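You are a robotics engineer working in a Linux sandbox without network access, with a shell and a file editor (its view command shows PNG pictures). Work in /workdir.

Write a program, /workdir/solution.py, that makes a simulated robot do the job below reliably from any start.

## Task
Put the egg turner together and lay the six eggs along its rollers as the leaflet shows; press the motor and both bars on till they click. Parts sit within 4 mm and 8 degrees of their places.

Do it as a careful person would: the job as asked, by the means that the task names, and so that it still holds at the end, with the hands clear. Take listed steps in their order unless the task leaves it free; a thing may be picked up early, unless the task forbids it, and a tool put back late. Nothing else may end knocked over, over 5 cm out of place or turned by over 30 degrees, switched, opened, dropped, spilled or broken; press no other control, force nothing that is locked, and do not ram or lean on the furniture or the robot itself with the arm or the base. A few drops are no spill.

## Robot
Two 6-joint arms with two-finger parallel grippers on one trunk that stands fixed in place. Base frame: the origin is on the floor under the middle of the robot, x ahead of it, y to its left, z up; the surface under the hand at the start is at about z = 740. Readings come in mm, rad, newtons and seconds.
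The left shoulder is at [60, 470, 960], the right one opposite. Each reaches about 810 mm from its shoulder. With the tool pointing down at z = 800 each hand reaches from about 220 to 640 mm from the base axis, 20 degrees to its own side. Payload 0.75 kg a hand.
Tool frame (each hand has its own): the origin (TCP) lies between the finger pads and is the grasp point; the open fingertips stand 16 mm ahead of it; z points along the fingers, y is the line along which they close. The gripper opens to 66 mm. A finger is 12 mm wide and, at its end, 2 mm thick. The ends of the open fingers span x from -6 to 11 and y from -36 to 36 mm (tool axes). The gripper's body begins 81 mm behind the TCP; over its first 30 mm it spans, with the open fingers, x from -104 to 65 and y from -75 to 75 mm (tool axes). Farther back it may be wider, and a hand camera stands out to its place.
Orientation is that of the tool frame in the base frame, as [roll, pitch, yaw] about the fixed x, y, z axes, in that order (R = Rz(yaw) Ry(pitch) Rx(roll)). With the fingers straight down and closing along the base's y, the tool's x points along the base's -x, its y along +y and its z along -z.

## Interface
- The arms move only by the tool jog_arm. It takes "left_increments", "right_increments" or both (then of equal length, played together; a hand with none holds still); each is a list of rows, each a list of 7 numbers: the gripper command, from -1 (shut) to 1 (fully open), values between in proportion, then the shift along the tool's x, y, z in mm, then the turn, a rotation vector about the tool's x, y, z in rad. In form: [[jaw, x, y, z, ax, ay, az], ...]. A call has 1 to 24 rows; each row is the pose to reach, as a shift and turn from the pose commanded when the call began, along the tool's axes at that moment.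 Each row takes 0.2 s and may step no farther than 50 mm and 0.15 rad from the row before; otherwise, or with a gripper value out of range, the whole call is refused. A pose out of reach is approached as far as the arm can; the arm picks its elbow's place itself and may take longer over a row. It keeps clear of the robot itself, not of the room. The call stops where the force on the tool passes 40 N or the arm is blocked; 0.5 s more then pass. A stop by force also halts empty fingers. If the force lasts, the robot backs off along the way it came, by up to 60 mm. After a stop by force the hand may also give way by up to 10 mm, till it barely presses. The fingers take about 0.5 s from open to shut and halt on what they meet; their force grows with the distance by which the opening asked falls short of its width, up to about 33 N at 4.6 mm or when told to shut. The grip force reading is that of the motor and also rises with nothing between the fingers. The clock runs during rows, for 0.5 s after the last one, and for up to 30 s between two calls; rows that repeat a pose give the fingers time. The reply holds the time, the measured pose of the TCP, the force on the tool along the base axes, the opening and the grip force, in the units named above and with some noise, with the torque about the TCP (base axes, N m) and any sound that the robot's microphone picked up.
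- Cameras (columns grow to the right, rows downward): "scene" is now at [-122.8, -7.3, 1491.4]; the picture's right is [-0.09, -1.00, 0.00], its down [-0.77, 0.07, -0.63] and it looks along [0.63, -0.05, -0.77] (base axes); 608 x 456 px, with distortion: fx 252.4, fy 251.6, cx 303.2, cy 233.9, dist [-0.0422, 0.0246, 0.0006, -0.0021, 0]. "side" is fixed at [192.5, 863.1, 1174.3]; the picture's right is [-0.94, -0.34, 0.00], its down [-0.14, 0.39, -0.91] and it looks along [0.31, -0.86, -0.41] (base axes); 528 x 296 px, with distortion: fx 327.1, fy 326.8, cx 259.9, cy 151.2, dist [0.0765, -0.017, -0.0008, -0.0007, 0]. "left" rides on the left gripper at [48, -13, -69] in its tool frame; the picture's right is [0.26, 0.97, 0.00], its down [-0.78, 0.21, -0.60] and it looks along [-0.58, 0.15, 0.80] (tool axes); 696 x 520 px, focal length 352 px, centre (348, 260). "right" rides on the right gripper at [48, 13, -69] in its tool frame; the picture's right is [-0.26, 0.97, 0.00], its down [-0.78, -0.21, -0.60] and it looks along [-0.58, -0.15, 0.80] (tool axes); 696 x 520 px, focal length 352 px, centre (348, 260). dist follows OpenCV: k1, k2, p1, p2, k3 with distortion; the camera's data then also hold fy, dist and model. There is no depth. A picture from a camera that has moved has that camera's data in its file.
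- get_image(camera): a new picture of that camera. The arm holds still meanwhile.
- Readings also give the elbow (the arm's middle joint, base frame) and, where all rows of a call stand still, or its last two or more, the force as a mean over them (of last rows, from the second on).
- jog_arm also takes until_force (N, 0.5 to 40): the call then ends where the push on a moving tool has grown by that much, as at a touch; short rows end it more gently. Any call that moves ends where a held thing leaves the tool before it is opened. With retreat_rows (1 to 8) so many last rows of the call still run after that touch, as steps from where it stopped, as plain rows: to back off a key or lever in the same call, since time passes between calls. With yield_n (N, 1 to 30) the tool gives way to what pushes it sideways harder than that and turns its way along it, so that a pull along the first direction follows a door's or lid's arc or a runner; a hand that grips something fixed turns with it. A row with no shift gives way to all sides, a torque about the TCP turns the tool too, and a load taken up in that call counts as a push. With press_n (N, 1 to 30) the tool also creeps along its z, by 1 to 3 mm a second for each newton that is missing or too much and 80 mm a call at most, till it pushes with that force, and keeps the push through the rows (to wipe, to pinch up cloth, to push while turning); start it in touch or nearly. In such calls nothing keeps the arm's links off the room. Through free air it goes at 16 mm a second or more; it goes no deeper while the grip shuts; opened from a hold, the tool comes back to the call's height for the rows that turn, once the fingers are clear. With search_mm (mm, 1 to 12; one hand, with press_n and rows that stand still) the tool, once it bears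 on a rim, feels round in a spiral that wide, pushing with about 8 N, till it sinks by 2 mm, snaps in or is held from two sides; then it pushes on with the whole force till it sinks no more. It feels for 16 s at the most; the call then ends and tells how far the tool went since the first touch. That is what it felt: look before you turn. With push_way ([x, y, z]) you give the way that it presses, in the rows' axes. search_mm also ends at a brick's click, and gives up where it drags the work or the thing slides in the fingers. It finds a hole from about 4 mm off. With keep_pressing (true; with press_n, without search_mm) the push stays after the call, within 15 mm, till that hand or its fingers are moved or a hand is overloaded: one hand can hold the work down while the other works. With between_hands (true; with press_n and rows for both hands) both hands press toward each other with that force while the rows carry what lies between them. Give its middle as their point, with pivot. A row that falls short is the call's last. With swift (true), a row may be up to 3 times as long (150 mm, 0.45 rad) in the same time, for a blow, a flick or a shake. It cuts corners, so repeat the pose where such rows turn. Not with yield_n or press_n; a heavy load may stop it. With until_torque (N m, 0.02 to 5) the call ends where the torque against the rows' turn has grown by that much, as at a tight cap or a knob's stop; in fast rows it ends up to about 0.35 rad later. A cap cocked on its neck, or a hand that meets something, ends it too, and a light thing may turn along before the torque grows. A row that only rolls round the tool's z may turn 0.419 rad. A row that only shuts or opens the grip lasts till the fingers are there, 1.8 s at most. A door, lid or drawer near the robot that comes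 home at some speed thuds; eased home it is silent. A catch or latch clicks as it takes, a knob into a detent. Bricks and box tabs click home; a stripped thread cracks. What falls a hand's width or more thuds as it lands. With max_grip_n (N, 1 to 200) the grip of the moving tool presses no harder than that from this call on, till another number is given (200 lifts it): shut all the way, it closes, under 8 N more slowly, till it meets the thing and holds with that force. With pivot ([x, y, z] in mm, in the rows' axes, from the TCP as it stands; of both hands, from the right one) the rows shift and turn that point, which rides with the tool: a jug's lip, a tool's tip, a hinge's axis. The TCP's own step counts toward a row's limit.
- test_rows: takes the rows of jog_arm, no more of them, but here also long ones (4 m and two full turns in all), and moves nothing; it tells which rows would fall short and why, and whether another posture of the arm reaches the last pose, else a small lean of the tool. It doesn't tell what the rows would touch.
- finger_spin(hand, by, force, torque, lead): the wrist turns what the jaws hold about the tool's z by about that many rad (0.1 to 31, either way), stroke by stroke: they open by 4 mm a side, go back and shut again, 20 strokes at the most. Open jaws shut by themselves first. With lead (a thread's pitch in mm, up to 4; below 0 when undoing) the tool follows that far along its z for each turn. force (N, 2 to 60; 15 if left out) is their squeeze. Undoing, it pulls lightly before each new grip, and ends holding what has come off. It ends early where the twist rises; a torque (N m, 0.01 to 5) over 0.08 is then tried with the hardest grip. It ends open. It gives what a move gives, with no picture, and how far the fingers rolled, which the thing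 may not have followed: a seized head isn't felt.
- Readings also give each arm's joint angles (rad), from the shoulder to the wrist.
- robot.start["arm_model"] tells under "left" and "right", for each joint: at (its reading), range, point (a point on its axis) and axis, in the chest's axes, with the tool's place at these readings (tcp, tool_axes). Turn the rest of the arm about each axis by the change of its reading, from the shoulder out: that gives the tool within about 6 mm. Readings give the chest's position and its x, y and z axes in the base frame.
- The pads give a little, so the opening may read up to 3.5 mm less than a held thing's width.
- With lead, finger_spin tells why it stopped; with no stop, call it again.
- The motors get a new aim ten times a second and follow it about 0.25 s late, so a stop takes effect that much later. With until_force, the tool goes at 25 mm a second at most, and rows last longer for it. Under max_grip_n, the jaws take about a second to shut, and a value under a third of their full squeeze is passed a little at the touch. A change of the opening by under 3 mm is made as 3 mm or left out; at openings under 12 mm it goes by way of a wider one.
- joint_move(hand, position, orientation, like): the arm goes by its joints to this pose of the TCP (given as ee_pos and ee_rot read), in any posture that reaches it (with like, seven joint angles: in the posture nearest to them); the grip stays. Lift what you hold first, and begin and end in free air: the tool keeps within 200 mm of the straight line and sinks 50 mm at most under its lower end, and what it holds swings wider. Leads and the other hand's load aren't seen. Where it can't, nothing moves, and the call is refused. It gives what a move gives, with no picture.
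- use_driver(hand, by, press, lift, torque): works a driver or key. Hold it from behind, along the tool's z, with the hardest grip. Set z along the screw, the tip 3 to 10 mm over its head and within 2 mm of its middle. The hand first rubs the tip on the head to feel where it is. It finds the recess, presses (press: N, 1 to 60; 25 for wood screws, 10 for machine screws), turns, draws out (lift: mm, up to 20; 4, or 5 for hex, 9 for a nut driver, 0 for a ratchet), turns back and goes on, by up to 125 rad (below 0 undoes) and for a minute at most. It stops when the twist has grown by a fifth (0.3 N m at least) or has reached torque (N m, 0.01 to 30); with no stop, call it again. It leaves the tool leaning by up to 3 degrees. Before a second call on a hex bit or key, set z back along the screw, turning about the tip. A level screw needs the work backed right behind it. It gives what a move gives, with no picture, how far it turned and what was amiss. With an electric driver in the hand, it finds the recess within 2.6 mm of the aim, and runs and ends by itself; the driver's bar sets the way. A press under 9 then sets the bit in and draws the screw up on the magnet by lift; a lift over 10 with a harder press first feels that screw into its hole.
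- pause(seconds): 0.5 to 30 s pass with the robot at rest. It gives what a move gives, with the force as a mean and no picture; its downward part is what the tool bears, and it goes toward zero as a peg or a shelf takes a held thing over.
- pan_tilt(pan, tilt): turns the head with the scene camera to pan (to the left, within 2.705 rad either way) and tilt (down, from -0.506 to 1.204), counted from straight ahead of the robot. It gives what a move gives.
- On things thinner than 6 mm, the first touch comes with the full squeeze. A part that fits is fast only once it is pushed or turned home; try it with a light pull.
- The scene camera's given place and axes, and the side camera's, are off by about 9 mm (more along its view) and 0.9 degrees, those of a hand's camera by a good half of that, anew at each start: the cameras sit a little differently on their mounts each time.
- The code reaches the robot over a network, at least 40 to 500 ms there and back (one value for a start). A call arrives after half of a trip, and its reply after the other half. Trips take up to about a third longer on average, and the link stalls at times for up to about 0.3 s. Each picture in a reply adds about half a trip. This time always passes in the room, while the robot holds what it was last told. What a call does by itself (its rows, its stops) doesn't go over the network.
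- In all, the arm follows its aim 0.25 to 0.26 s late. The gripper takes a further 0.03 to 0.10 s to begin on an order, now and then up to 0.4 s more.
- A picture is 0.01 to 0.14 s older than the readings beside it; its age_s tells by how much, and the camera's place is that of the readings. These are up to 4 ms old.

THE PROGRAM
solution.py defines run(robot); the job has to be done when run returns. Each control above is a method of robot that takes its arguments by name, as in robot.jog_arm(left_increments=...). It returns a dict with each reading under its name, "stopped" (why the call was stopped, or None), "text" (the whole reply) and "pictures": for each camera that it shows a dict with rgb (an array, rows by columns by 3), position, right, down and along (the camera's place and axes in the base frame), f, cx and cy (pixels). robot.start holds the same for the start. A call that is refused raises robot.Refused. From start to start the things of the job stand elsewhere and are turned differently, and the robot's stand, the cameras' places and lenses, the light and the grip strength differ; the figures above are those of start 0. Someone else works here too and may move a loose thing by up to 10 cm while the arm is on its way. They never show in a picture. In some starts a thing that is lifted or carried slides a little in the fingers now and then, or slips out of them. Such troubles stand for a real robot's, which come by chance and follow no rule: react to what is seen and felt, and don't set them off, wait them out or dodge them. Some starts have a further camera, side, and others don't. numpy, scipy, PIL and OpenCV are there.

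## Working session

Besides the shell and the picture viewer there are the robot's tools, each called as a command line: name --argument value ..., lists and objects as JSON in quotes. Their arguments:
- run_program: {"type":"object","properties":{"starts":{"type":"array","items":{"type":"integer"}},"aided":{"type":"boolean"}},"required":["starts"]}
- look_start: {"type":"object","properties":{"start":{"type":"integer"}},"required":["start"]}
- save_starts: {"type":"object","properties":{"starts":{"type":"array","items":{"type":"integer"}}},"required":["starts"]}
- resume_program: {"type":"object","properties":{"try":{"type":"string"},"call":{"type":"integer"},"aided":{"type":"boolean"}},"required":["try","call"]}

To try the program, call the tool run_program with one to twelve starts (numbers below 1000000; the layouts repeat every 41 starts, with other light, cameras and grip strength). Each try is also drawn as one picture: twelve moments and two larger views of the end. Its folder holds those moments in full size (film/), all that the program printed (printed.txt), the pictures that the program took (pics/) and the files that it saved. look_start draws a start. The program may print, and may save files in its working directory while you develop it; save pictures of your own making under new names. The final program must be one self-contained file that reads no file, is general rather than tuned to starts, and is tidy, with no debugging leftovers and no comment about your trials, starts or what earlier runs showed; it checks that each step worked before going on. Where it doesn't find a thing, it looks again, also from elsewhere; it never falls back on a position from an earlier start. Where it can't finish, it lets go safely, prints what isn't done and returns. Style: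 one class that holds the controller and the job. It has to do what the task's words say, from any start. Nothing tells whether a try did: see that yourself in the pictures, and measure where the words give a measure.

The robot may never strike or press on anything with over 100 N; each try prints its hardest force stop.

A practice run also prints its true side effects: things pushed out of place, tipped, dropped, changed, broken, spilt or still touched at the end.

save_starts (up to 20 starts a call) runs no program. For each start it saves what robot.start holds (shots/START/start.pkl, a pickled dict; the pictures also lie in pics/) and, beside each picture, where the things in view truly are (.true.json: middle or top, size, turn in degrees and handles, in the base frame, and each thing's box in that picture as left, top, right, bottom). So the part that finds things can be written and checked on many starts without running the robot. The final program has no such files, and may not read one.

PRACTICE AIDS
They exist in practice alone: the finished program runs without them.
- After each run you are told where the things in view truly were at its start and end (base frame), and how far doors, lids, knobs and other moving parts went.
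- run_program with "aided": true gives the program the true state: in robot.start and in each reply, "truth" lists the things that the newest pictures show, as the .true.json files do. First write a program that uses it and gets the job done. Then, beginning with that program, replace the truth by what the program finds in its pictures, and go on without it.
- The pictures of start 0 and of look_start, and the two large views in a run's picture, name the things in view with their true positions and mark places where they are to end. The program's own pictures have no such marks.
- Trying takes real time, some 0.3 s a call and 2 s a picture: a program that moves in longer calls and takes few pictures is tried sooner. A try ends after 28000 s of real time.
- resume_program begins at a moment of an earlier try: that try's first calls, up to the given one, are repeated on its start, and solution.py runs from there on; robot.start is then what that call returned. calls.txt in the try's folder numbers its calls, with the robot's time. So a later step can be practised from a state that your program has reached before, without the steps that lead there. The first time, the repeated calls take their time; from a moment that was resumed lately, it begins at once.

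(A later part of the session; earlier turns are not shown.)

```bash
cd /workdir && sed -n 420,470p src/n_job.py; cat src/h_plan.py; cat src/d_models.py
```

```text
        """Lower whatever a hand still holds onto what is under it, and take the hand away."""
        if arm.held:
            now = self.tool(arm)
            self.lower(arm, shifted(now, Z * lift(self.ground(), now[None], self.bulk(arm), 2, 1, arm.deck)[0]))
            self.set_jaws(arm, arm.held.width + 12)
            arm.held = None
        self.park(arm)

    def attempt(self, step, *arguments):
        """Carry out a step. Returns what went wrong, if anything did."""
        try:
            step(*arguments)
        except (Trouble, self.robot.Refused, ValueError) as trouble:
            print(f"Trouble: {trouble}")
            return trouble
        return None

    def next_step(self):
        if not self.things:
            self.set_up()
        self.free_hands()
        if self.lost:
            self.survey()
            self.lost = False
        if self.undone():
            self.advance(self.undone()[0])

    def work(self):
        troubles, best = 0, 0
        for _ in range(MOST_STEPS):
            trouble = self.attempt(self.next_step)
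            self.lost = self.lost or isinstance(trouble, (Lost, ValueError))
            done = sum(len(self.filled(own)) for own in KINDS)
            troubles, best = (troubles if done <= best else 0) + (trouble is not None), max(best, done)
            if troubles > MOST_TROUBLES or not (self.undone() or self.lost):
                break
        self.attempt(self.free_hands)
        for arm in self.arms:
            self.attempt(self.let_go, arm)
        for doubt in self.doubts:
            print(f"Not sure: {doubt}")
        print("Not done: " + ", ".join(own.name for own in self.undone()) if self.undone() else "Done.")


# ---------------------------------------------------------------- planning moves

MOST_TILT, MOST_SIDE_TILT = np.radians([57, 38])
MARGINS = ((4, 8, 0.0), (2, 8, 0.7), (1, 4, 2.5), (0, 2, 8.0))  # beside the fingertips, beside the rest, cost
EASY, FEASIBLE = 10.0, 60.0
TABLE_EDGE = -228.0  # the table's near edge, from the racks' origin
NO_MOVE = Record(cost=np.inf)


def headroom(ground, arm, tools, openings, close, wide):
    """How far each tool pose must rise for the gripper to clear the ground."""
    lifts = [lift(ground, tools, BODY, wide, wide, arm.deck)]
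    for side in (-1, 1):
        moved = tools.copy()
        moved[:, :3, 3] += tools[:, :3, 1] * np.reshape(side * openings / 2, (-1, 1))
        lifts.append(lift(ground, moved, FINGER_END * [1, side, 1], close, 0.3 * close, arm.deck))
        lifts.append(lift(ground, moved, FINGER_REST * [1, side, 1], wide, wide / 2, arm.deck))
    return np.max(lifts, 0)


def approaches(own, at, arm, ground, grasps, drops=(0, 0)):
    """For each grasp the best way to have the tool at a part: cost, tool pose, opening, and lift within drops."""
    tools = ((at @ own.turns)[:, None] @ np.array([grasp.at for grasp in grasps])).reshape(-1, 4, 4)
    widths = np.tile([grasp.width for grasp in grasps], len(own.turns))
    tilt, aside = np.arccos(np.clip(-tools[:, 2, 2], -1, 1)), np.arcsin(np.minimum(np.abs(tools[:, 2, 1]), 1))
    awkward = wobble(arm, tools) + (tilt / 0.6) ** 2 + (aside / 0.4) ** 2
    live = np.nonzero(np.isfinite(awkward) & (tilt < MOST_TILT) & (aside < MOST_SIDE_TILT))[0]
    best = np.tile([np.inf, 0, 0], (len(tools), 1))
    for close, wide, penalty in MARGINS:
        beaten = best[:, 0].reshape(len(own.turns), -1).min(0)
        live = live[awkward[live] + penalty < beaten[live % len(grasps)]]
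        if len(live):
            opening = (widths[live] + 2 * close + 4) / np.cos(aside[live]) + 10 * np.tan(aside[live])
            opening = np.minimum(opening, FULL_OPENING)
            up = np.max([headroom(ground, arm, tools[live], gap, close, wide) for gap in (opening, widths[live])], 0)
            up = np.maximum(up, drops[0])
            cost = awkward[live] + penalty + (up / (drops[1] + 1)) ** 2 * (drops[1] > 0) + 10 * np.maximum(up - drops[1], 0)
            better = cost < best[live, 0]
            best[live[better]] = np.c_[cost, opening, up][better]
    chosen = best[:, 0].reshape(len(own.turns), -1).argmin(0) * len(grasps) + np.arange(len(grasps))
    return [Record(cost=best[k, 0], tool=tools[k], opening=best[k, 1], lift=best[k, 2]) for k in chosen]


def cheapest(options):
    return min(options, key=lambda option: option.cost, default=NO_MOVE)


def picks_of(own, at, ground, arms):
    return {arm: approaches(own, at, arm, ground, own.grasps) for arm in arms}


def drops_of(own, seat):
    """From how high a part may be let go: a seat guides it, a free spot does not."""
    return own.least_drop, 2 if seat is None else own.most_drop


def places_of(own, goal, ground, arms, seat=None):
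    return {arm: approaches(own, goal, arm, ground, own.grasps, drops_of(own, seat)) for arm in arms}


def best_move(thing, picks, places, goal, seat=None):
    """The cheapest way for one hand to take a thing and set it down at a goal, which may be a seat."""
    return cheapest(
        Record(cost=picks[arm][k].cost + places[arm][k].cost + grasp.cost + thing.tried[k], arm=arm, thing=thing,
               goal=goal, seat=seat, grasp=k, pick=picks[arm][k], place=places[arm][k])
        for arm in picks for k, grasp in enumerate(thing.kind.grasps) if seat is None or not grasp.rough)


def free_spots(thing, ground, holders, handlers, least_way=0):
    """Level places where a part can be put down with room all round: in a pose that it keeps well, or else as it lies.

    Each of the handlers gives, for a move to or from such a place, what the move's other end costs each arm.
    """
    own, best = thing.kind, []
    lies = np.argmin([abs(rest[2, 0] - settled(own, thing.at)[2, 0]) for rest in own.rests])
    for rest, rolls in ((own.rests[k], k >= own.stable) for k in {*range(own.stable), lies}):
        spots = np.array([holders @ pose((x, y, level), spin(Z * np.radians(yaw))) @ rest
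                          for level in ((0, FLOOR) if np.ptp(own.skin, axis=0).max() < 60 else (0,))
                          for yaw in range(0, 1 if abs(rest[2, 0]) > 0.99 else 360 if own.flip is None or rest[2, 0] else 180, 45)
                          for x, y in product(range(-180, 181, 35), range(-560, 561, 40))])
        places = spread_out(spots, own.skin[::4])
        level, wider = places[..., 2].min(1), places + 0.5 * (places - spots[:, None, :3, 3])
        from_edge = places[..., 0].min(1) - holders[0, 3] - TABLE_EDGE
        way = np.linalg.norm((spots - thing.at)[:, :2, 3], axis=1)
        free = ((under(ground, places, 12).max(1) < level + 2) & (under(ground, wider, 0).min(1) > level - 3)
                & (from_edge > 25) & (way >= least_way))
        risk = np.maximum(110 - from_edge, 0) / 25 + 8 * rolls
        cost = 2 * (under(ground, places, 24).max(1) > level + 12) + risk + way / 500
        for costs in handlers:
            reach = {arm: np.linalg.norm(spots[:, :2, 3] - SHOULDER[arm.hand][:2], axis=1) for arm in costs}
            cost += np.min([costs[arm] + (np.maximum(np.abs(reach[arm] - 420) - 100, 0) / 50) ** 2 for arm in costs], 0)
        best += [Record(at=spots[k], cost=risk[k]) for k in np.argsort(np.where(free, cost, np.inf))[:min(48, free.sum())]]
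    return best


def by_free_spot(thing, ground, holders, picks, onward=()):
    """The best move of a thing to a free spot, counting what it then costs to one of the onward goals.

    With no such goals the thing is only in the way, and goes well away from where it lies.
    """
    fine = [k for k, grasp in enumerate(thing.kind.grasps) if not grasp.rough]
    best, handlers = NO_MOVE, [{arm: cheapest(picks[arm]).cost for arm in picks}]
    if onward:
        handlers.append({arm: min(goal.places[arm][k].cost for goal in onward for k in fine) for arm in picks})
    for spot in free_spots(thing, ground, holders, handlers, 0 if onward else 180):
        move = best_move(thing, picks, places_of(thing.kind, spot.at, ground, picks), spot.at)
        move.cost += spot.cost + 6
        if onward and move.cost < best.cost:
            again = picks_of(thing.kind, spot.at, ground, picks)
            move.cost += cheapest(best_move(thing, again, goal.places, goal.at, goal.seat) for goal in onward).cost
        best = cheapest([best, move])
    return best


def ease(picks):
    return cheapest(way for ways in picks.values() for way in ways).cost


def make_room(thing, things, tall, arms):
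    """The move of a loose neighbour after which a thing would be much easier to take, if there is one."""
    def picks_without(moved, *gone):
        return picks_of(moved.kind, moved.at, ground_of(tall, things, moved, *gone), arms)

    now = min(ease(picks_without(thing)), 2 * FEASIBLE)
    for other in things[2:]:
        if other is not thing and other.seat is None and np.linalg.norm((other.at - thing.at)[:2, 3]) < 200:
            gain = now - ease(picks_without(thing, other))
            if gain > EASY:
                move = by_free_spot(other, ground_of(tall, things, other), things[1].at, picks_without(other))
                if move.cost < min(gain, FEASIBLE):
                    return move
    return None


def fetch_early(things, tall, arms):
    """The move of a part that would be much harder to take once those before it are in place, if there is one."""
    built = [thing_of(own, things[0].at @ seat) for own in KINDS for seat in own.seats]
    for thing in (thing for thing in things[2:] if thing.seat is None and thing.kind is not KINDS[0]):
        own = thing.kind
        before = [part for part in built if KINDS.index(part.kind) < KINDS.index(own)]
        later = ease(picks_of(own, thing.at, ground_of(tall, things[:2] + before), arms))
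        if later > 2 * EASY:
            picks = picks_of(own, thing.at, ground_of(tall, things, thing), arms)
            if ease(picks) < later - EASY:
                move = by_free_spot(thing, ground_of(tall, things + built, thing), things[1].at, picks)
                if move.cost < min(later, FEASIBLE):
                    return move
    return None


def plan(own, things, tall, arms):
    """The next move toward filling a kind's seats, hardest first: straight there, from a filled seat, or by a free spot."""
    def goal_at(seat, ground):
        at = things[0].at @ own.seats[seat]
        return Record(seat=seat, at=at, places=places_of(own, at, ground, arms, seat))

    def move_to(thing, goal):
        return best_move(thing, picks[thing], goal.places, goal.at, goal.seat)

    mine = [thing for thing in things if thing.kind is own]
    loose = [thing for thing in mine if thing.seat is None]
    empty = [seat for seat in range(len(own.seats)) if all(thing.seat != seat for thing in mine)]
    picks, goals = {}, {}
    for thing in mine:
        ground = ground_of(tall, things, thing)
        picks[thing], goals[thing] = picks_of(own, thing.at, ground, arms), [goal_at(seat, ground) for seat in empty]
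    for thing in sorted(loose, key=lambda thing: -ease(picks[thing])):
        alone = ease(picks_of(own, thing.at, ground_of(tall, things, *loose), arms))
        if 5 < ease(picks[thing]) < min(FEASIBLE, alone + 3):
            loose = [thing]
            break
    options = [cheapest(move_to(thing, goals[thing][k]) for thing in loose) for k in range(len(empty))]
    for seated in (thing for thing in mine if thing.seat is not None and max(move.cost for move in options) > 6):
        refill = cheapest(move_to(thing, goal_at(seated.seat, ground_of(tall, things, seated, thing))) for thing in loose)
        for k, goal in enumerate(goals[seated]):
            move = move_to(seated, goal)
            move.cost += 5 + refill.cost
            options[k] = cheapest([options[k], move])
    best = max((move for move in options if move.cost < EASY), key=lambda move: move.cost, default=cheapest(options))
    for thing in loose if best.cost >= EASY else ():
        best = cheapest([best, by_free_spot(thing, ground_of(tall, things, thing), things[1].at, picks[thing], goals[thing])])
    for thing in loose if best.cost > 2 * EASY else ():
        move = make_room(thing, things, tall, arms)
        if move:
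            return move
    return best if best.cost < FEASIBLE else None


# ---------------------------------------------------------------- the gripper

MOUNT = {"left": pose((49.6, -12.6, -70.0), spin((-0.5442, -0.4188, 1.2636))),
         "right": pose((48.3, 13.2, -69.9), spin((-0.4484, -0.5826, 1.7584)))}
FULL_OPENING = 66.0
PAD = np.array([3.5, 0, 16])


def stroke(start, end, count):
    start, end = np.array(start, float), np.array(end, float)
    return np.array([(start + (end - start) * (i + 0.5) / count, unit(end - start)) for i in range(count)])


@lru_cache(maxsize=None)
def fingers(opening):
    """Both wedge-shaped fingers; only the lines that show well in the hand's camera are kept."""
    pieces, marks = [], []
    for side in (-1, 1):
        points = np.array([(-1.5, 0, 15.24), (8.52, 0, 15.48), (-1.5, 1.55, 15.24), (8.52, 1.55, 15.48),
                           (-20.88, 5.37, -39.24), (18.88, 5.56, -38.28), (-20.88, 26, -39.24), (18.88, 26, -38.28),
                           (2.22, 1.76, -2.22), (-10.88, 5.37, -39.0), (9.26, 5.56, -38.51)])
        points = (points + Y * opening / 2) * [1, side, 1]
        marks += [stroke(points[a], points[b], count)
                  for a, b, count in ((0, 1, 20), (1, 3, 3), (0, 4, 40), (1, 5, 40), (3, 7, 40), (8, 9, 24), (8, 10, 24))]
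        root = [(x, side * (opening / 2 + y), z) for x, z in ((-21, -38), (19, -38), (-30, -81), (32, -50), (36, -81))
                for y in (5, 36)]
        pieces += [convex(points[:8]), convex(root)]
    for piece in pieces:
        piece.edges = piece.edges[:0]
    return shape(*pieces, marks=marks)


def wire(corners, step):
    """Points along the lines between every two of some corners."""
    corners = np.array(corners, float)
    return np.concatenate([np.linspace(a, b, int(np.linalg.norm(b - a) / step) + 2)
                           for k, a in enumerate(corners) for b in corners[:k]])


def finger_points():
    """Points on the finger on the +y side when shut: close together on its end, farther apart on the rest."""
    def ring(back):
        return [(3.5 + side * (5 + 0.28 * back), y, 16 - back) for side in (-1, 0, 1) for y in (0.1 * back, 1.6 + 0.45 * back)]

    end = [point for back in (0, 2, 4.5, 7.5, 11, 15, 19, 24, 29) for point in ring(back)]
    end += [(x, y, 16) for x in (1, 6) for y in (0, 1.6)]
    rest = [point for back in range(35, 72, 7) for point in ring(back)]
    return np.array(end), np.r_[rest, [(x, 28, z) for x in (-26, -13, 0, 13, 26) for z in (-56, -66)]]


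FINGER_END, FINGER_REST = finger_points()
BODY = np.concatenate([*(wire([(x, -75, z), (x, 75, z)], 11) for x in (-24, 22) for z in (-74, -105)),
                       *(wire([(-24, y, z), (22, y, z)], 12) for y in (-75, 75) for z in (-74, -90, -105)),
                       *(wire([(x, -28, z), (x, 28, z)], 12) for x, z in ((44, -64), (65, -74), (62, -92), (-60, -105),
                                                                       (-92, -93), (-106, -105), (-106, -135))),
                       circle(upright(0, 0), -160, 48, 25)[:, 0]])


# ---------------------------------------------------------------- the parts, each in its own axes

FLOOR, AXLE_HEIGHT, WALL_HEIGHT, GEAR_LINE = 8.0, 28.0, 36.0, 58.4
SLOTS = -70.0 + 28 * np.arange(7)
MOTOR_SLOT = -98.0
TUBE = (95.2, 74.2)
FAR_PEGS = ((GEAR_LINE, -122.2, 44.3), (GEAR_LINE, 122.2, 44.3))
NEAR_PEGS = ((-104.3, -91.2, 36.5), (-104.3, 119.2, 36.5))


def wall(x, ends, slots):
    cuts = [ends[0], *(y + side for y in slots for side in (-4.45, 4.45)), ends[1]]
    xs = (x - 3.08, x + 3.08)
    return [box(xs, ends, (FLOOR, 24)), *(box(xs, cuts[k:k + 2], (24, WALL_HEIGHT)) for k in range(0, len(cuts), 2))]


def build_frame():
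    pieces = [box((-115.2, 115), (-132.1, 132.1), (0, FLOOR)), *wall(-103.25, (-91, 119), SLOTS[::2]),
              *wall(GEAR_LINE - 10, (-115.2, 115.2), SLOTS), *wall(GEAR_LINE + 10, (-115.2, 115.2), [MOTOR_SLOT, *SLOTS])]
    for x, y, z in FAR_PEGS + NEAR_PEGS:
        pieces += [box((x - 7.85, x + 7.85), (y - 7, y + 7), (FLOOR, z)),
                   lathe([(0, 3.8), (9.8, 3.8), (11.3, 2.3)], upright(x, y, z))]
    pieces.append(lathe([(FLOOR, 10), (34, 10)], upright(*TUBE), rims=[(34, 6.2), (32.1, 4.3)]))
    pieces += [box(xs, ys, (FLOOR, 13.6)) for xs, ys in (((71.5, 113.6), (-124.3, -120.5)), ((71.5, 113.6), (-75.5, -71.7)),
                                                        ((109.8, 113.6), (-124.3, -71.7)))]
    return shape(*pieces)


def build_holders():
    """The roller rack, the gear rack, the egg board and the thermometer's stand, which are screwed down as a set."""
    pieces = [box((-122.6, 70), (175, 375.2), (0, FLOOR)), box((104.3, 144.7), (185.6, 366), (0, FLOOR)),
              box((-34.8, 113.2), (-372.4, -168.4), (0.9, 8.9)), box((-136.8, -84.8), (-346.2, -294.2), (0.9, 8.9)),
              lathe([(8.9, 10.9), (34.9, 10.9)], upright(-110.8, -320.2), rims=[(34.9, 4.9)])]
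    for x in (-108.5, 43.1, 63.2):
        pieces += wall(x, (178.9, 371.3), 203.1 + 48 * np.arange(4))
    for x in (114.5, 134.5):
        pieces += wall(x, (199.8, 351.8), (217.8, 275.8, 333.8))
    pieces += [box((x - 20, x + 20), (y - 2.5, y + 2.5), (8.9, 13.4)) for x in (0.2, 78.2) for y in -353.3 + 33.15 * np.arange(6)]
    return shape(*pieces)


def rod(start, end, radius, **options):
    return lathe([(start, radius), (end, radius)], **options)


def build_toothed_gear():
    tooth = np.array([(x, side * y, z) for x in (-5.5, 5.5) for side in (-1, 1) for y, z in ((1.35, 12.2), (0.42, 15.2))])
    return shape(lathe([(-13, 3.3), (-12.3, 4), (12.3, 4), (13, 3.3)]), rod(-5.5, 5.5, 12.5, smooth=True),
                 *(convex(tooth @ spin(X * turn).T) for turn in np.radians(range(0, 360, 18))))


def build_roller():
    flanges = (-73.6, -8.05, 57.6)
    feet = [(x + side * 1.5, 14.4) for x in flanges for side in (-1, 1)][1:-1]
    return shape(rod(-90, -75.1, 3.97), rod(59.1, 90.3, 3.97), rod(-73.6, 57.6, 14.1, smooth=True, rims=feet),
                 rod(70.6, 81.6, 15), *(rod(x - 1.48, x + 1.48, 18) for x in flanges))


def build_motor():
    body = convex([(x * (17 - cut), y * (22 - cut), z)
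                   for x, y in product((-1, 1), repeat=2) for cut, z in ((0, 0), (0, 40), (2, 42))])
    label = [(-9.1, -15.1, 42), (9.1, -15.1, 42), (9.1, 15.1, 42), (-9.1, 15.1, 42)]
    shaft = pose((0, 0, 20))
    return shape(body, rod(-39.4, -28.7, 14.8, at=shaft), rod(-28.7, -17, 2.9, at=shaft, smooth=True),
                 marks=[stroke(label[k - 1], label[k], 14) for k in range(4)])


def build_bar(half_width, pegs):
    holes = (pegs[1][1] - pegs[0][1]) / 2
    half_length = holes + (10 if half_width > 10 else 8)
    return shape(box((-half_width, half_width), (-half_length, half_length), (0, 14.6)),
                 marks=[circle(upright(0, side * holes), 14.6, 4.1) for side in (-1, 1)])


def build_thermometer():
    return shape(rod(-25, 0, 3.9), lathe([(0, 20), (10.5, 20), (12, 19)], rims=[(0, 20), (10.5, 20), (12, 18.4)], smooth=True),
                 marks=[circle(np.eye(4), 12, 1.3)])


def build_egg():
    """The pointed end lies toward +x."""
    angles = np.linspace(0.06, np.pi - 0.06, 21)
    x = -np.cos(angles)
    return shape(lathe(np.c_[26.5 * x, 19.85 * np.sin(angles) * (1 - 0.16 * x + 0.04 * x * x)], smooth=True))


FRAME, HOLDERS, TOOTHED_GEAR = build_frame(), build_holders(), build_toothed_gear()
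```

```bash
cd /workdir && cat src/m_arm.py; cat devhook.py
```

```text
# ---------------------------------------------------------------- controller and job

def leaning(tilt, toward, heading):
    """Tool axes: fingers down with the camera's side toward heading, then tilted toward an azimuth."""
    return spin(np.array([np.sin(toward), -np.cos(toward), 0]) * tilt) @ spin(Z * heading) @ np.diag([1.0, -1, -1])


ATTITUDES = np.array([pose(axes=leaning(*np.radians(angles))) for angles in product(
    range(0, 46, 9), range(0, 360, 30), range(0, 360, 15)) if angles[0] or not angles[1]])
CLEAR_HEIGHT = TABLE + 125
MOST_STEPS, MOST_TROUBLES = 150, 6
STIFFNESS = np.array([300e3, 250e3, 250e3, 80e3, 80e3, 80e3])  # N mm a rad


def tool_reading(reply, hand):
    return pose(reply[f"{hand}_ee_pos"], Rotation.from_euler("xyz", reply[f"{hand}_ee_rot"]).as_matrix())


def given_mount(start, hand):
    """Where on the gripper the camera's data put it: at its usual place, unless they differ by more than their noise."""
    shift = apply(inverse(tool_reading(start, hand)), np.array(start["pictures"][hand]["position"])) - MOUNT[hand][:3, 3]
    return shifted(MOUNT[hand], shift * (np.linalg.norm(shift) > 0.8))


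def blind_spots(mount, opening):
    return rimmed(silhouette(fingers(round(opening)), inverse(mount), grow=4))


def sighting(view, target, found):
    """Where a camera saw the frame (target 0) or the racks (1), and how much that tells."""
    spread = np.linalg.inv(found.information) + np.diag([0.35] * 3 + [0.0015] * 3) ** 2
    return Record(arm=view.arm, read=view.read, target=target, at=inverse(view.camera) @ found.at,
                  weight=np.linalg.cholesky(np.linalg.inv(spread)).T)


class EggTurner:
    def __init__(self, robot):
        self.robot = robot
        self.arms = [Record(hand=hand, side=np.sign(SHOULDER[hand][1]), zero=np.zeros(6), base=np.zeros(3), mount=MOUNT[hand],
                            deck=DECK, table=BROWN, sense=np.zeros(6), learned=np.zeros((2, 6)), jaw=1.0, held=None,
                            command=None, astray=True, given_mount=given_mount(robot.start, hand)) for hand in SHOULDER]
        self.frame, self.things, self.tall = None, [], np.zeros(CELLS.shape[:2], np.float32)
        self.sounds, self.doubts, self.overviews, self.lost = "", [], 0, False
        self.take_readings(robot.start)

    # ------------------------------------------------------------ moving

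    def take_readings(self, reply):
        for arm in self.arms:
            arm.read = backward(arm.hand, tool_reading(reply, arm.hand))
            arm.opening = reply[f"{arm.hand}_grip_width"]

    @staticmethod
    def tool(arm):
        return pose_for(arm, arm.read)

    def take_command(self, arm):
        """Make the commanded pose a known one by a short joint move in free air."""
        joints = arm.read - np.eye(6)[1] * 0.04
        at = forward(arm.hand, joints)
        self.take_readings(self.robot.joint_move(
            hand=arm.hand, position=at[:3, 3].tolist(), orientation=Rotation.from_matrix(at[:3, :3]).as_euler("xyz").tolist(),
            like=np.insert(joints, 2, 0).tolist()))
        arm.command, arm.astray, arm.learned = joints, False, np.zeros((2, 6))

    def play(self, arm, commands, **options):
        """Send joint commands as rows of tool poses. Returns whether they all ran."""
        rows = []
        for start, end in zip([arm.command, *commands], commands):
            end = np.clip(end, LOWEST, HIGHEST)
            start = rows[-1] if rows else start
            step = jacobian(arm.hand, (start + end) / 2) @ (end - start)
            count = int(max(np.linalg.norm(step[:3]) / 44, np.linalg.norm(step[3:]) / 0.135, np.abs(end - start).max() / 0.2))
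            rows += list(np.linspace(start, end, count + 2)[1:])
        for batch in np.array_split(rows, (len(rows) + 23) // 24):
            back = inverse(forward(arm.hand, arm.command))
            steps = [back @ forward(arm.hand, joints) for joints in batch]
            increments = [[arm.jaw, *step[:3, 3].tolist(), *turn_of(step).tolist()] for step in steps]
            reply = self.robot.jog_arm(**{f"{arm.hand}_increments": increments}, **options)
            self.take_readings(reply)
            self.sounds += reply["text"].lower()
            arm.command = batch[-1]
            if reply["stopped"] or "robot's body" in reply["text"]:
                arm.command, arm.astray = arm.read - lag(arm.hand, arm.read, np.ones(6)), True
                return False
        return True

    def follow(self, arm, path, touch=False):
        """Follow joint angles, allowing for sag and friction, and learn from where the arm comes to rest."""
        last, commands = arm.read, []

        def command_for(joints):
            share = (arm.sense + 1) / 2
            return joints - lag(arm.hand, joints, arm.sense) - share * arm.learned[1] - (1 - share) * arm.learned[0]

        arm.sense = arm.sense * [0, 1, 0, 0, 0, 0]
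        sense = np.clip(arm.sense + (path[min(2, len(path) - 1)] - last) / SOFTNESS, -1, 1)
        if abs(sense[1] - arm.sense[1]) > 1:
            arm.sense = sense * [0, 1, 0, 0, 0, 0]
            commands.append(command_for(last))
        for joints in path:
            arm.sense = np.clip(arm.sense + (joints - last) / SOFTNESS, -1, 1)
            commands.append(command_for(joints))
            last = joints
        if not self.play(arm, commands + commands[-1:]):
            self.check_grip(arm)
            raise Trouble(f"the {arm.hand} arm was stopped")
        if not (touch or arm.astray):
            if np.linalg.norm((self.tool(arm) - pose_for(arm, last))[:3, 3]) > 13:
                arm.astray = True
                raise Trouble(f"the {arm.hand} hand met something on its way")
            miss = np.clip(arm.read - last, -0.012, 0.012) * 0.35
            miss[1] *= abs(arm.sense[1]) > 0.9
            arm.learned = np.clip(arm.learned + miss * np.array([1 - arm.sense, 1 + arm.sense]) / 2, -0.02, 0.02)

    def glide(self, arm, target, speed=12.0, touch=False):
        """Move in a straight line, by at most speed mm a row, and slow down at the end."""
        start = self.tool(arm)
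        step = offset(start, target)
        length = max(np.linalg.norm(step[:3]), 150 * np.linalg.norm(step[3:]), 0.01)
        left = [0.0]
        while left[-1] + min(speed, 1.2 + 0.5 * left[-1]) < length:
            left.append(left[-1] + min(speed, 1.2 + 0.5 * left[-1]))
        path = joints_for(arm, np.array([nudged(start, step * (1 - rest / length)) for rest in left[::-1]]))
        if np.isnan(path).any():
            raise Trouble(f"the {arm.hand} arm cannot reach that far")
        self.follow(arm, path, touch)

    def travel(self, arm, target):
        """Swing through free air to a pose, never sinking below the straight line."""
        start, end = arm.read, joints_for(arm, target)
        count = int(np.abs(end - start) @ [14, 10, 8, 5, 5, 6]) + 3
        shares = np.linspace(0, 1, count + 1)[1:]
        shares = 0.4 * shares + 0.6 * (1 - np.cos(np.pi * shares)) / 2
        path = []
        for share, height in zip(shares, np.interp(shares, (0, 1), (self.tool(arm)[2, 3], target[2, 3]))):
            joints = start + (end - start) * share
            at = pose_for(arm, joints)
            raised = joints_for(arm, shifted(at, Z * max(height - at[2, 3], 0)))
            path.append(joints if np.isnan(raised).any() else raised)
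        arm.learned *= 0.8
        self.follow(arm, path)

    def rise(self, arm, height):
        """Come out from under what is tall, and lift to a height."""
        start = self.backed_off(arm, self.tool(arm))
        for stop in (start, self.above(arm, start, height)):
            if stop[2, 3] > self.tool(arm)[2, 3] + 5:
                self.glide(arm, stop, speed=20)

    def backed_off(self, arm, at):
        """A pose moved up and back till the hand can rise straight from it, past the basket's rim."""
        poses = np.array([shifted(at, (-4 * k, 0, 6 * k)) for k in range(15)])
        return poses[np.argmax(lift(ground_of(self.tall, []), poses, self.bulk(arm), 8) <= 0)]

    def above(self, arm, at, height):
        """A pose raised to a height, and drawn in toward the shoulder where the arm is too short for that."""
        at = shifted(at, Z * max(height - at[2, 3], 0))
        inward = unit((SHOULDER[arm.hand] - at[:3, 3]) * [1, 1, 0])
        for _ in range(60):
            if joints_for(arm, at)[2] > 0.4:
                break
            at = shifted(at, inward * 3)
        return at

    def ground(self, *without):
        return ground_of(self.tall, self.things, *without, *(arm.held.thing for arm in self.arms if arm.held))

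    def bulk(self, arm):
        """Points on the gripper and on what it holds, in the tool's axes."""
        finger = np.r_[FINGER_END[::3], FINGER_REST] + Y * arm.opening / 2
        load = [apply(arm.held.at, arm.held.thing.kind.skin)] if arm.held else []
        return np.concatenate([BODY, finger, finger * [1, -1, 1], *load])

    def swing(self, arm, target, height):
        """Go to a pose at no less than a height on the way, and over the top of all that is known."""
        target = self.above(arm, target, 0)
        end = self.backed_off(arm, target)
        self.rise(arm, 0)
        poses = np.array([pose_for(arm, joints) for joints in np.linspace(arm.read, joints_for(arm, end), 50)])
        height = max(height, (poses[:, 2, 3] + lift(self.ground(), poses, self.bulk(arm), 8, 8, arm.deck + 8)).max())
        self.rise(arm, max(height, CLEAR_HEIGHT * arm.astray))
        if arm.astray:
            self.take_command(arm)
        stops = self.above(arm, end, height), end, target
        self.travel(arm, stops[0])
        for last, stop in zip(stops, stops[1:]):
            if stop[2, 3] < last[2, 3] - 1:
                self.glide(arm, stop, speed=20)

    def go(self, arm, target):
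        self.park(self.arms[arm is self.arms[0]])
        self.swing(arm, target, CLEAR_HEIGHT * (np.linalg.norm((target - self.tool(arm))[:2, 3]) > 70))

    def park(self, arm):
        rest = pose((300, arm.side * 500, TABLE + 250), leaning(0, 0, np.pi))
        if np.linalg.norm(self.tool(arm)[:3, 3] - rest[:3, 3]) > 60:
            self.swing(arm, rest, CLEAR_HEIGHT)

    def line_up(self, arm, target, points, tolerance):
        """Come down toward a pose in short stages, till points on the tool rest close enough to their plumb lines."""
        for attempt in range(10):
            height = (4.5, 3, 1.5, 0)[attempt % 4]
            if attempt and height == 4.5:
                self.glide(arm, shifted(target, Z * 10))
            self.glide(arm, shifted(target, Z * height))
            misses = (apply(self.tool(arm), points) - apply(target, points))[:, :2]
            if np.linalg.norm(misses, axis=1).max() < tolerance * (1 + attempt / 8):
                break

    def lower(self, arm, target):
        """Go straight down to a pose. Returns how far the tool stays above it."""
        self.glide(arm, target, speed=5, touch=True)
        if 0.7 < self.tool(arm)[2, 3] - target[2, 3] < 5:
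            self.glide(arm, shifted(target, Z * (target[2, 3] - self.tool(arm)[2, 3])), touch=True)
        return self.tool(arm)[2, 3] - target[2, 3]

    def set_jaws(self, arm, opening, force=200):
        arm.jaw = float(2 * min(opening, FULL_OPENING) / FULL_OPENING - 1)
        if not (self.play(arm, [arm.command], max_grip_n=force) or opening and self.play(arm, [arm.command] * 4)):
            raise Trouble(f"the {arm.hand} fingers were stopped")

    # ------------------------------------------------------------ looking

    def look(self, arm):
        picture = self.robot.get_image(camera=arm.hand)["pictures"][arm.hand]
        axes = Rotation.from_matrix(np.c_[picture["right"], picture["down"], picture["along"]]).as_matrix()
        arm.read = backward(arm.hand, pose(picture["position"], axes) @ inverse(arm.given_mount))
        if arm.held:
            arm.held.thing.at = self.tool(arm) @ arm.held.at
        return Record(rgb=picture["rgb"], camera=self.tool(arm) @ arm.mount, blocked=blind_spots(arm.mount, arm.opening),
                      arm=arm, read=arm.read, table=arm.table)

    def vantage(self, arm, target, away, wish, lowest=CLEAR_HEIGHT):
        """A tool pose near the wished attitude from which the target shows above the fingers."""
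        spot = apply(arm.mount, unit(np.array([0, -0.42, 1])) * away)
        tools = ATTITUDES.copy()
        tools[:, :3, 3] = target - ATTITUDES[:, :3, :3] @ spot
        tools[:, 2, 3] = np.maximum(tools[:, 2, 3], lowest)
        cost = strain(arm, tools) + 3 * (3 - np.einsum("nij,ij->n", tools[:, :3, :3], wish))
        if not np.isfinite(cost.min()):
            nearer = target + 20 * unit((SHOULDER[arm.hand] - target) * [1, 1, 0])
            return self.vantage(arm, nearer, away, wish, lowest)
        return tools[cost.argmin()]

    # ------------------------------------------------------------ calibration

    def calibrate_mount(self, arm, views):
        """Find how the camera sits on the gripper from where it sees the open fingers."""
        model, found = fingers(round(arm.opening)), []
        loose = (5, 5, 6, 0.006, 0.006, 0.006)
        for view in views:
            bare = Record(rgb=view.rgb, camera=MOUNT[arm.hand], table=BROWN, blocked=rimmed(np.zeros_like(view.blocked)))
            starts = [np.eye(4), *(pose(way * 7) for way in (X, -X, Z, -Z))] if not found else [found[-1].at]
            tries = [fit(model, start, [bare], loose, (40, 20, 10), colour="finger", prior=np.eye(4)).at
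                     for start in starts] + starts
            best = max((fit(model, at, [bare], loose, (10, 5, 3), prior=np.eye(4)) for at in tries), key=lambda r: r.score)
            if best.score > 0.8:
                found.append(best)
        if found:
            arm.mount = inverse(screw(np.median([offset(np.eye(4), r.at) for r in found], 0))) @ MOUNT[arm.hand]
        return bool(found)

    @staticmethod
    def find_frame(view, near=None):
        """Fit the frame to a picture from afar, starting at its yellow patch and at an earlier guess."""
        starts, view.table = [] if near is None else [near], table_colour(view)
        for patch in blobs(view, "yellow", 6000)[:1]:
            corners = on_plane(view, cv2.convexHull(patch.astype(np.float32))[:, 0], TABLE + 15)
            starts.append(pose([*(corners.min(0) + corners.max(0))[:2] / 2, TABLE]))
        results = [Record(score=0, at=near)]
        for start in starts:
            rough = fit(FRAME, start, [view], (25, 25, 15, 0.1, 0.1, 0.1), (80, 60, 40, 20, 10), colour="yellow")
            results.append(fit(FRAME, rough.at, [view], (10, 10, 10, 0.05, 0.05, 0.05), (8, 4, 3)))
        return max(results, key=lambda r: r.score)

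    def solve_arms(self, sightings):
        """Find the joints' zero errors, the arms' own places and those of frame and racks from all sightings of these."""
        def adopt(values):
            for arm, own in zip(self.arms, values[:18].reshape(2, 9)):
                arm.zero, arm.base = own[:6], own[6:]
            return [pose((x, y, TABLE), spin(Z * yaw)) for x, y, yaw in values[18:].reshape(2, 3)]

        def misses(values):
            targets, out = adopt(values), [(values - start) / doubt]
            for seen in sightings:
                camera = pose_for(seen.arm, seen.read) @ seen.arm.mount
                out.append(seen.weight @ offset(targets[seen.target], camera @ seen.at))
            return np.concatenate(out)

        start = np.r_[np.zeros(18), np.tile([*self.frame[:2, 3], 0], 2)]
        doubt = np.r_[np.tile([0.05] * 6 + [6, 3, 2.5], 2), np.tile([200, 200, 0.03], 2)]
        guess = np.r_[np.ravel([(*arm.zero, *arm.base) for arm in self.arms]), start[18:]]
        return adopt(least_squares(misses, guess, loss="soft_l1", x_scale="jac").x)

    def calibrate(self):
        """Let each hand look at the frame from several sides, and correct its readings by what it sees."""
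        sightings, views = [], []
        for arm in self.arms:
            self.take_command(arm)
        for arm in self.arms[::-1]:
            side, first, known = arm.side, len(views), len(sightings)
            for shift in (0, 150, -150):
                self.go(arm, self.vantage(arm, np.array([470, side * 40 + shift, TABLE]), 340, leaning(0, 0, side * 1.9)))
                views.append(self.look(arm))
                if self.calibrate_mount(arm, views[first:]):
                    self.correct(views[-1:])
                found = self.find_frame(views[-1], self.frame)
                if found.at is not None:
                    self.frame = self.frame if sightings else pose((*found.at[:2, 3], TABLE))
                    break
            else:
                raise Trouble("the frame is not to be seen")
            stations = ((330, 0, 0, 110), (300, 20, -60, 180), (230, 20, 0, 45), (200, 25, -100, 120),
                        (210, 0, 0, 200), (190, 30, -20, 150), (280, 10, 0, 70), (260, 10, -60, 150))
            for away, tilt, toward, heading in stations:
                wish = leaning(*np.radians([tilt, side * toward, side * heading]))
                self.go(arm, self.vantage(arm, self.frame[:3, 3] + Y * side * (330 - away) / 3, away, wish))
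                views.append(self.look(arm))
                found = self.find_frame(views[-1], self.frame)
                if found.score > 0.68:
                    sightings.append(sighting(views[-1], 0, found))
                    self.frame = self.solve_arms(sightings)[0]
                if len(sightings) == known + 5:
                    break
            if len(sightings) < known + 3 or not self.calibrate_mount(arm, views[first:]):
                raise Trouble(f"the {arm.hand} camera could not be calibrated")
            self.frame = self.solve_arms(sightings)[0]
        return views

    @staticmethod
    def correct(views):
        """Give earlier pictures the camera's place as it is now known."""
        for view in views:
            view.camera = pose_for(view.arm, view.read) @ view.arm.mount
            view.blocked = blind_spots(view.arm.mount, FULL_OPENING)

    def set_up(self):
        """Calibrate on the frame and then on the racks too, which lie to both sides, and map what stands on the table."""
        close, wide = self.calibrate(), self.overview()
        frame = thing_of(FRAME_KIND, self.frame)
        holders = search(HOLDERS_KIND, 1, wide, [frame], np.ones(CELLS.shape[:2], bool), LIKELY)
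        if not holders:
            raise Trouble("the racks are not to be seen")
        fixtures = [frame, *holders]
        for reaches in ((12, 6, 3, 3), (5, 3, 3)):
            self.correct(close + wide)
            sightings = []
            for view, (target, thing) in product(close + wide, enumerate(fixtures)):
                found = fit(thing.kind.model, thing.at, [view], (8, 8, 8, 0.02, 0.02, 0.02), reaches)
                found = fit(thing.kind.model, found.at, [view], (30, 30, 30, 0.1, 0.1, 0.1), (3, 3))
                if found.score > 0.68 and found.count > 200:
                    sightings.append(sighting(view, target, found))
            frame.at, holders[0].at = self.solve_arms(sightings)
        self.correct(wide)
        for arm in self.arms:
            before_deck = pose((230, self.frame[1, 3] + 150 * arm.side, TABLE + 25), leaning(0, 0, arm.side * np.pi / 2))
            off = offset(forward(arm.hand, joints_for(arm, before_deck)), before_deck)
            arm.deck = DECK + np.maximum(off[[0, 2]], -4) + 3
        self.frame, self.things, self.tall = frame.at, fixtures, tall_things(wide, frame.at[0, 3] + 170)
        self.find_parts(wide)
# ---- dev hook
import re, os, pickle, time, traceback, copy, resource
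np.set_printoptions(precision=1, suppress=True, linewidth=200)
cv2.setNumThreads(1)
_ALL = {k.name: k for k in (*KINDS, FRAME_KIND, HOLDERS_KIND)}
_L = dict(calls=0, views=[], fits=[], t=0, log=open('log.txt', 'w'), depth=0)
def _log(*a): print('  ' * _L['depth'] + ' '.join(map(str, a)), file=_L['log'], flush=True)
class _Robot:
    def __init__(s, r): s.r = r; s.start = r.start; s.Refused = r.Refused
    def __getattr__(s, n):
        f = getattr(s.r, n)
        def g(**k):
            _L['calls'] += 1
            rep = f(**k); _L['t'] = rep.get('t', _L['t']); _L['truth'] = rep.get('truth') or _L.get('truth')
            if n != 'get_image':
                h = 'left' if 'left_increments' in k or k.get('hand') == 'left' else 'right'
                lines = [l for l in rep['text'].split('\n') if not re.match(r'(t:|(left|right)(_| joints allow)|chest|head|stopped)', l)]
                _log('#%d' % _L['calls'], n, h[0], len(k.get(h + '_increments', ())), 'F', np.array(rep.get(h + '_mean force', rep[h + '_ft_force'])), 'w', rep[h + '_grip_width'], rep[h + '_grasp_force'], (rep['stopped'] or '')[:110], ' | '.join(lines)[:200])
            return rep
        return g
def _things(e): return [dict(kind=t.kind.name, **{k: copy.deepcopy(v) for k, v in vars(t).items() if k not in ('kind', 'drawn')}) for t in e.things]
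def _dump(e, name):
    st = {k: v for k, v in vars(e).items() if k not in ('robot', 'things', 'arms') and not callable(v)}
    st['tall'] = st['tall'].astype(np.float16)
    import gzip
    pickle.dump(dict(st=st, things=_things(e), arms={a.hand: {k: v for k, v in vars(a).items() if k != 'held'} for a in e.arms}, calls=_L['calls']), gzip.open(name, 'wb', 1))
def _restore(e, name):
    import gzip
    d = pickle.load((gzip.open if open(name, 'rb').read(2) == b'\x1f\x8b' else open)(name, 'rb')); vars(e).update(d['st']); _L['calls'] = d['calls']; e.tall = e.tall.astype(np.float32)
    e.things = []
    for t in d['things']:
        n = thing_of(_ALL[t['kind']], t['at']); vars(n).update({k: v for k, v in t.items() if k != 'kind' and not (k == 'tried' and len(v) != len(n.tried))}); e.things.append(n)
    for a in e.arms: vars(a).update(d['arms'][a.hand])
def _short(x):
    if isinstance(x, np.ndarray) and x.shape == (4, 4): return '<%s t%d>' % (x[:3, 3], np.degrees(np.arccos(np.clip(-x[2, 2], -1, 1))))
    if isinstance(x, np.ndarray): return str(x) if x.size < 8 else 'arr'
    if isinstance(x, Record):
        if hasattr(x, 'grasp'): return 'move(%s %s %s g%d c%.1f pick%.1f o%.0f place%.1f l%.1f)' % (x.arm.hand, _short(x.thing), x.goal[:3, 3], x.grasp, x.cost, x.pick.cost, x.pick.opening, x.place.cost, x.place.lift) + (' seat%s' % x.seat)
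        if hasattr(x, 'hand'): return x.hand
        if hasattr(x, 'kind'): return '%s%s' % (x.kind.name, x.at[:3, 3])
        if hasattr(x, 'rgb'): return 'V%d' % x.n
        if hasattr(x, 'name'): return x.name
        if hasattr(x, 'tool'): return 'way(%s c%.1f o%.0f l%.1f)' % (_short(x.tool), x.cost, x.opening, x.lift)
        return 'rec'
    if isinstance(x, (list, tuple)): return '[' + ','.join(map(_short, x)) + ']'
    return '%.2f' % x if isinstance(x, float) else str(x)
def _trace(name):
    f = getattr(EggTurner, name)
    def g(s, *a, **k):
        _log(name, *map(_short, a), '(t=%.0f)' % _L['t'] if _L['depth'] < 2 else '')
        _L['depth'] += 1
        try:
            r = f(s, *a, **k)
            if name in ('glide', 'travel'): d = offset(a[1], s.tool(a[0])); _log('miss', d[:3], d[3:] * 1000)
            elif r is not None: _log('->', _short(r))
            return r
        except Trouble as t:
            _log('!!', t); raise
        except ValueError:
            _log('!! VALUE', traceback.format_exc()); raise
        finally: _L['depth'] -= 1
    setattr(EggTurner, name, g)
for _n, _f in list(vars(EggTurner).items()):
    if callable(_f) and not isinstance(_f, staticmethod) and _n not in ('__init__', 'take_readings', 'tool', 'play', 'follow', 'ground', 'bulk', 'others', 'look', 'vantage', 'solve_arms', 'calibrate_mount', 'park', 'rise', 'set_frame', 'swing', 'go', 'parts', 'undone', 'filled', 'clicked', 'check_grip', 'free_hands', 'draw_up', 'take_aim', 'way_down', 'ways_down', 'work', 'advance', 'resting', 'above', 'correct', 'allowed', 'attempt', 'next_step', 'size_up', 'look_from', 'see_around', 'backed_off') and not _n.startswith('_'): _trace(_n)
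_att = EggTurner.attempt
def _att2(s, step, *a):
    r = _att(s, step, *a)
    if r is not None: _log('!! STEP', type(r).__name__, str(r)[:200], ''.join(traceback.format_exception(r))[-900:] if not isinstance(r, Trouble) else '')
    return r
EggTurner.attempt = _att2
_look = EggTurner.look
def _look2(s, a):
    b = a.read; v = _look(s, a); v.n = len(_L['views'])
    os.makedirs('views', exist_ok=True); cv2.imwrite('views/%d.png' % v.n, v.rgb)
    _L['views'].append(dict(hand=a.hand, camera=v.camera, mount=a.mount, opening=a.opening, things=_things(s), read=v.read, call=_L['calls'], held=a.held and a.held.thing.kind.name, table=a.table, truth=_L.get('truth')))
    _log('look V%d' % v.n, a.hand, 'GIVEN', (inverse(forward(a.hand, b)) @ forward(a.hand, a.read))[:3, 3]); return v
EggTurner.look = _look2
_refit = refit
def refit(own, at, views, others, *a, **k):
    r = _refit(own, at, views, others, *a, **k); d = offset(at, r.at)
    names = {id(x.model): n for n, x in _ALL.items()}
    _L['fits'].append(dict(kind=own.name, start=at, at=r.at, views=[v.n for v in views], score=r.score, count=r.count, args=a, others=[(names[id(m)], p) for m, p in others]))
    _log('refit F%d' % (len(_L['fits']) - 1), own.name, 'V%d' % views[-1].n, 's%.2f n%d' % (r.score, r.count), d[:3], np.degrees(d[3:])); return r
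_axis = true_axis
def true_axis(own, at, views, others):
    r = _axis(own, at, views, others); _log('AXIS', r[:3, 3], 'down %.0f -> %.0f' % tuple(-np.degrees(np.arcsin([at[2, 0], r[2, 0]]))), 'yaw %.0f' % np.degrees(np.arctan2(r[1, 0], r[0, 0])), _tr(own, r)); return r
_pointed = pointed
def pointed(at, views, others):
    r = _pointed(at, views, others)
    if r[:3, 0] @ at[:3, 0] < 0: _log('TURNED ROUND')
    return r
def _tr(own, at):
    key = {'egg': 'pullet', 'wide bar': 'wide', 'narrow bar': 'narrow'}.get(own.name, own.name)
    ts = [t for t in _L.get('truth') or [] if key in t['name']]
    if not ts: return ''
    t = min(ts, key=lambda t: np.linalg.norm(t['centre'] - at[:3, 3]))
    h = t['foot_top_z'][1] - t['foot_top_z'][0]; c = abs(np.cos(np.radians(t['tilt']))); s = np.sqrt(1 - c * c)
    p = np.linspace(0, min(s, .7), 300); H = 39.4 * (c + np.sqrt(np.maximum(s * s - p * p, 0))) + 53 * p
    return 'TRUE %s yaw %d tilt %d' % ([int(x) for x in t['centre']], t['yaw'], t['tilt']) + (' pitch %.0f' % np.degrees(np.arcsin(p[np.argmin(abs(H[:np.argmax(H) + 1] - h))])) if own is EGG else '')
_see = EggTurner.see_part
def _see2(s, thing, views, slack):
    r = _see(s, thing, views, slack); _log('SEEN', r, _short(thing), 'x', thing.at[:3, 0].round(2).tolist(), 'seat', thing.seat, _tr(thing.kind, thing.at)); return r
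EggTurner.see_part = _see2
_plan = plan
_fe = fetch_early
def fetch_early(*a):
    _dump(_L['e'], 'state%d.pkl' % _L['calls']); t0 = time.process_time(); m = _fe(*a)
    if m: _log('PLAN at call', _L['calls'], 'EARLY', _short(m), '%.1fs' % (time.process_time() - t0))
    return m
def plan(own, things, *a):
    t0 = time.process_time()
    m = _plan(own, things, *a); _log('PLAN at call', _L['calls'], own.name, _short(m), '%.1fs' % (time.process_time() - t0)); return m
_sa = EggTurner.solve_arms
def _sa2(s, sg):
    r = _sa(s, sg)
    if len(sg) > 10: _log('SOLVE', len(sg), r[0][:3, 3], r[1][:3, 3], [(a.zero * 1000, a.base) for a in s.arms], 'res', np.median([np.linalg.norm(x.weight @ offset(r[x.target], pose_for(x.arm, x.read) @ x.arm.mount @ x.at)) for x in sg]).round(1))
    return r
EggTurner.solve_arms = _sa2
_fp = EggTurner.find_parts
def _fp2(s, views):
    _fp(s, views)
    for t in s.things[2:]:
        if t.seat is None: _log('FOUND', _short(t), 'x', t.at[:3, 0].round(2).tolist(), _tr(t.kind, t.at))
EggTurner.find_parts = _fp2
_bo = EggTurner.backed_off
def _bo2(s, arm, at):
    r = _bo(s, arm, at)
    if r[2, 3] > at[2, 3] + 1: _log('BACKED', _short(at), _short(r))
    return r
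EggTurner.backed_off = _bo2
_sl = slid_along
def slid_along(own, at, view):
    r = _sl(own, at, view)
    if r: _log('SLID', own.name, r, 'V%d' % view.n)
    return r
if os.path.exists('/workdir/resume.txt'):
    def given_mount(start, hand): return MOUNT[hand]
def run(robot):
    e = _L['e'] = EggTurner(_Robot(robot)); t0 = time.process_time()
    try:
        if os.path.exists('/workdir/resume.txt'):
            _restore(e, open('/workdir/resume.txt').read().strip())
        e.work()
    except Exception:
        _log(traceback.format_exc()); print(traceback.format_exc()[-250:])
    finally:
        print('calls', _L['calls'], 'views', len(_L['views']), 't', _L['t'], 'cpu %.0f' % (time.process_time() - t0), 'MB', resource.getrusage(resource.RUSAGE_SELF).ru_maxrss // 1024)
        pickle.dump(dict(views=_L['views'], fits=_L['fits'], things=_things(e)), open('data.pkl', 'wb'))
```

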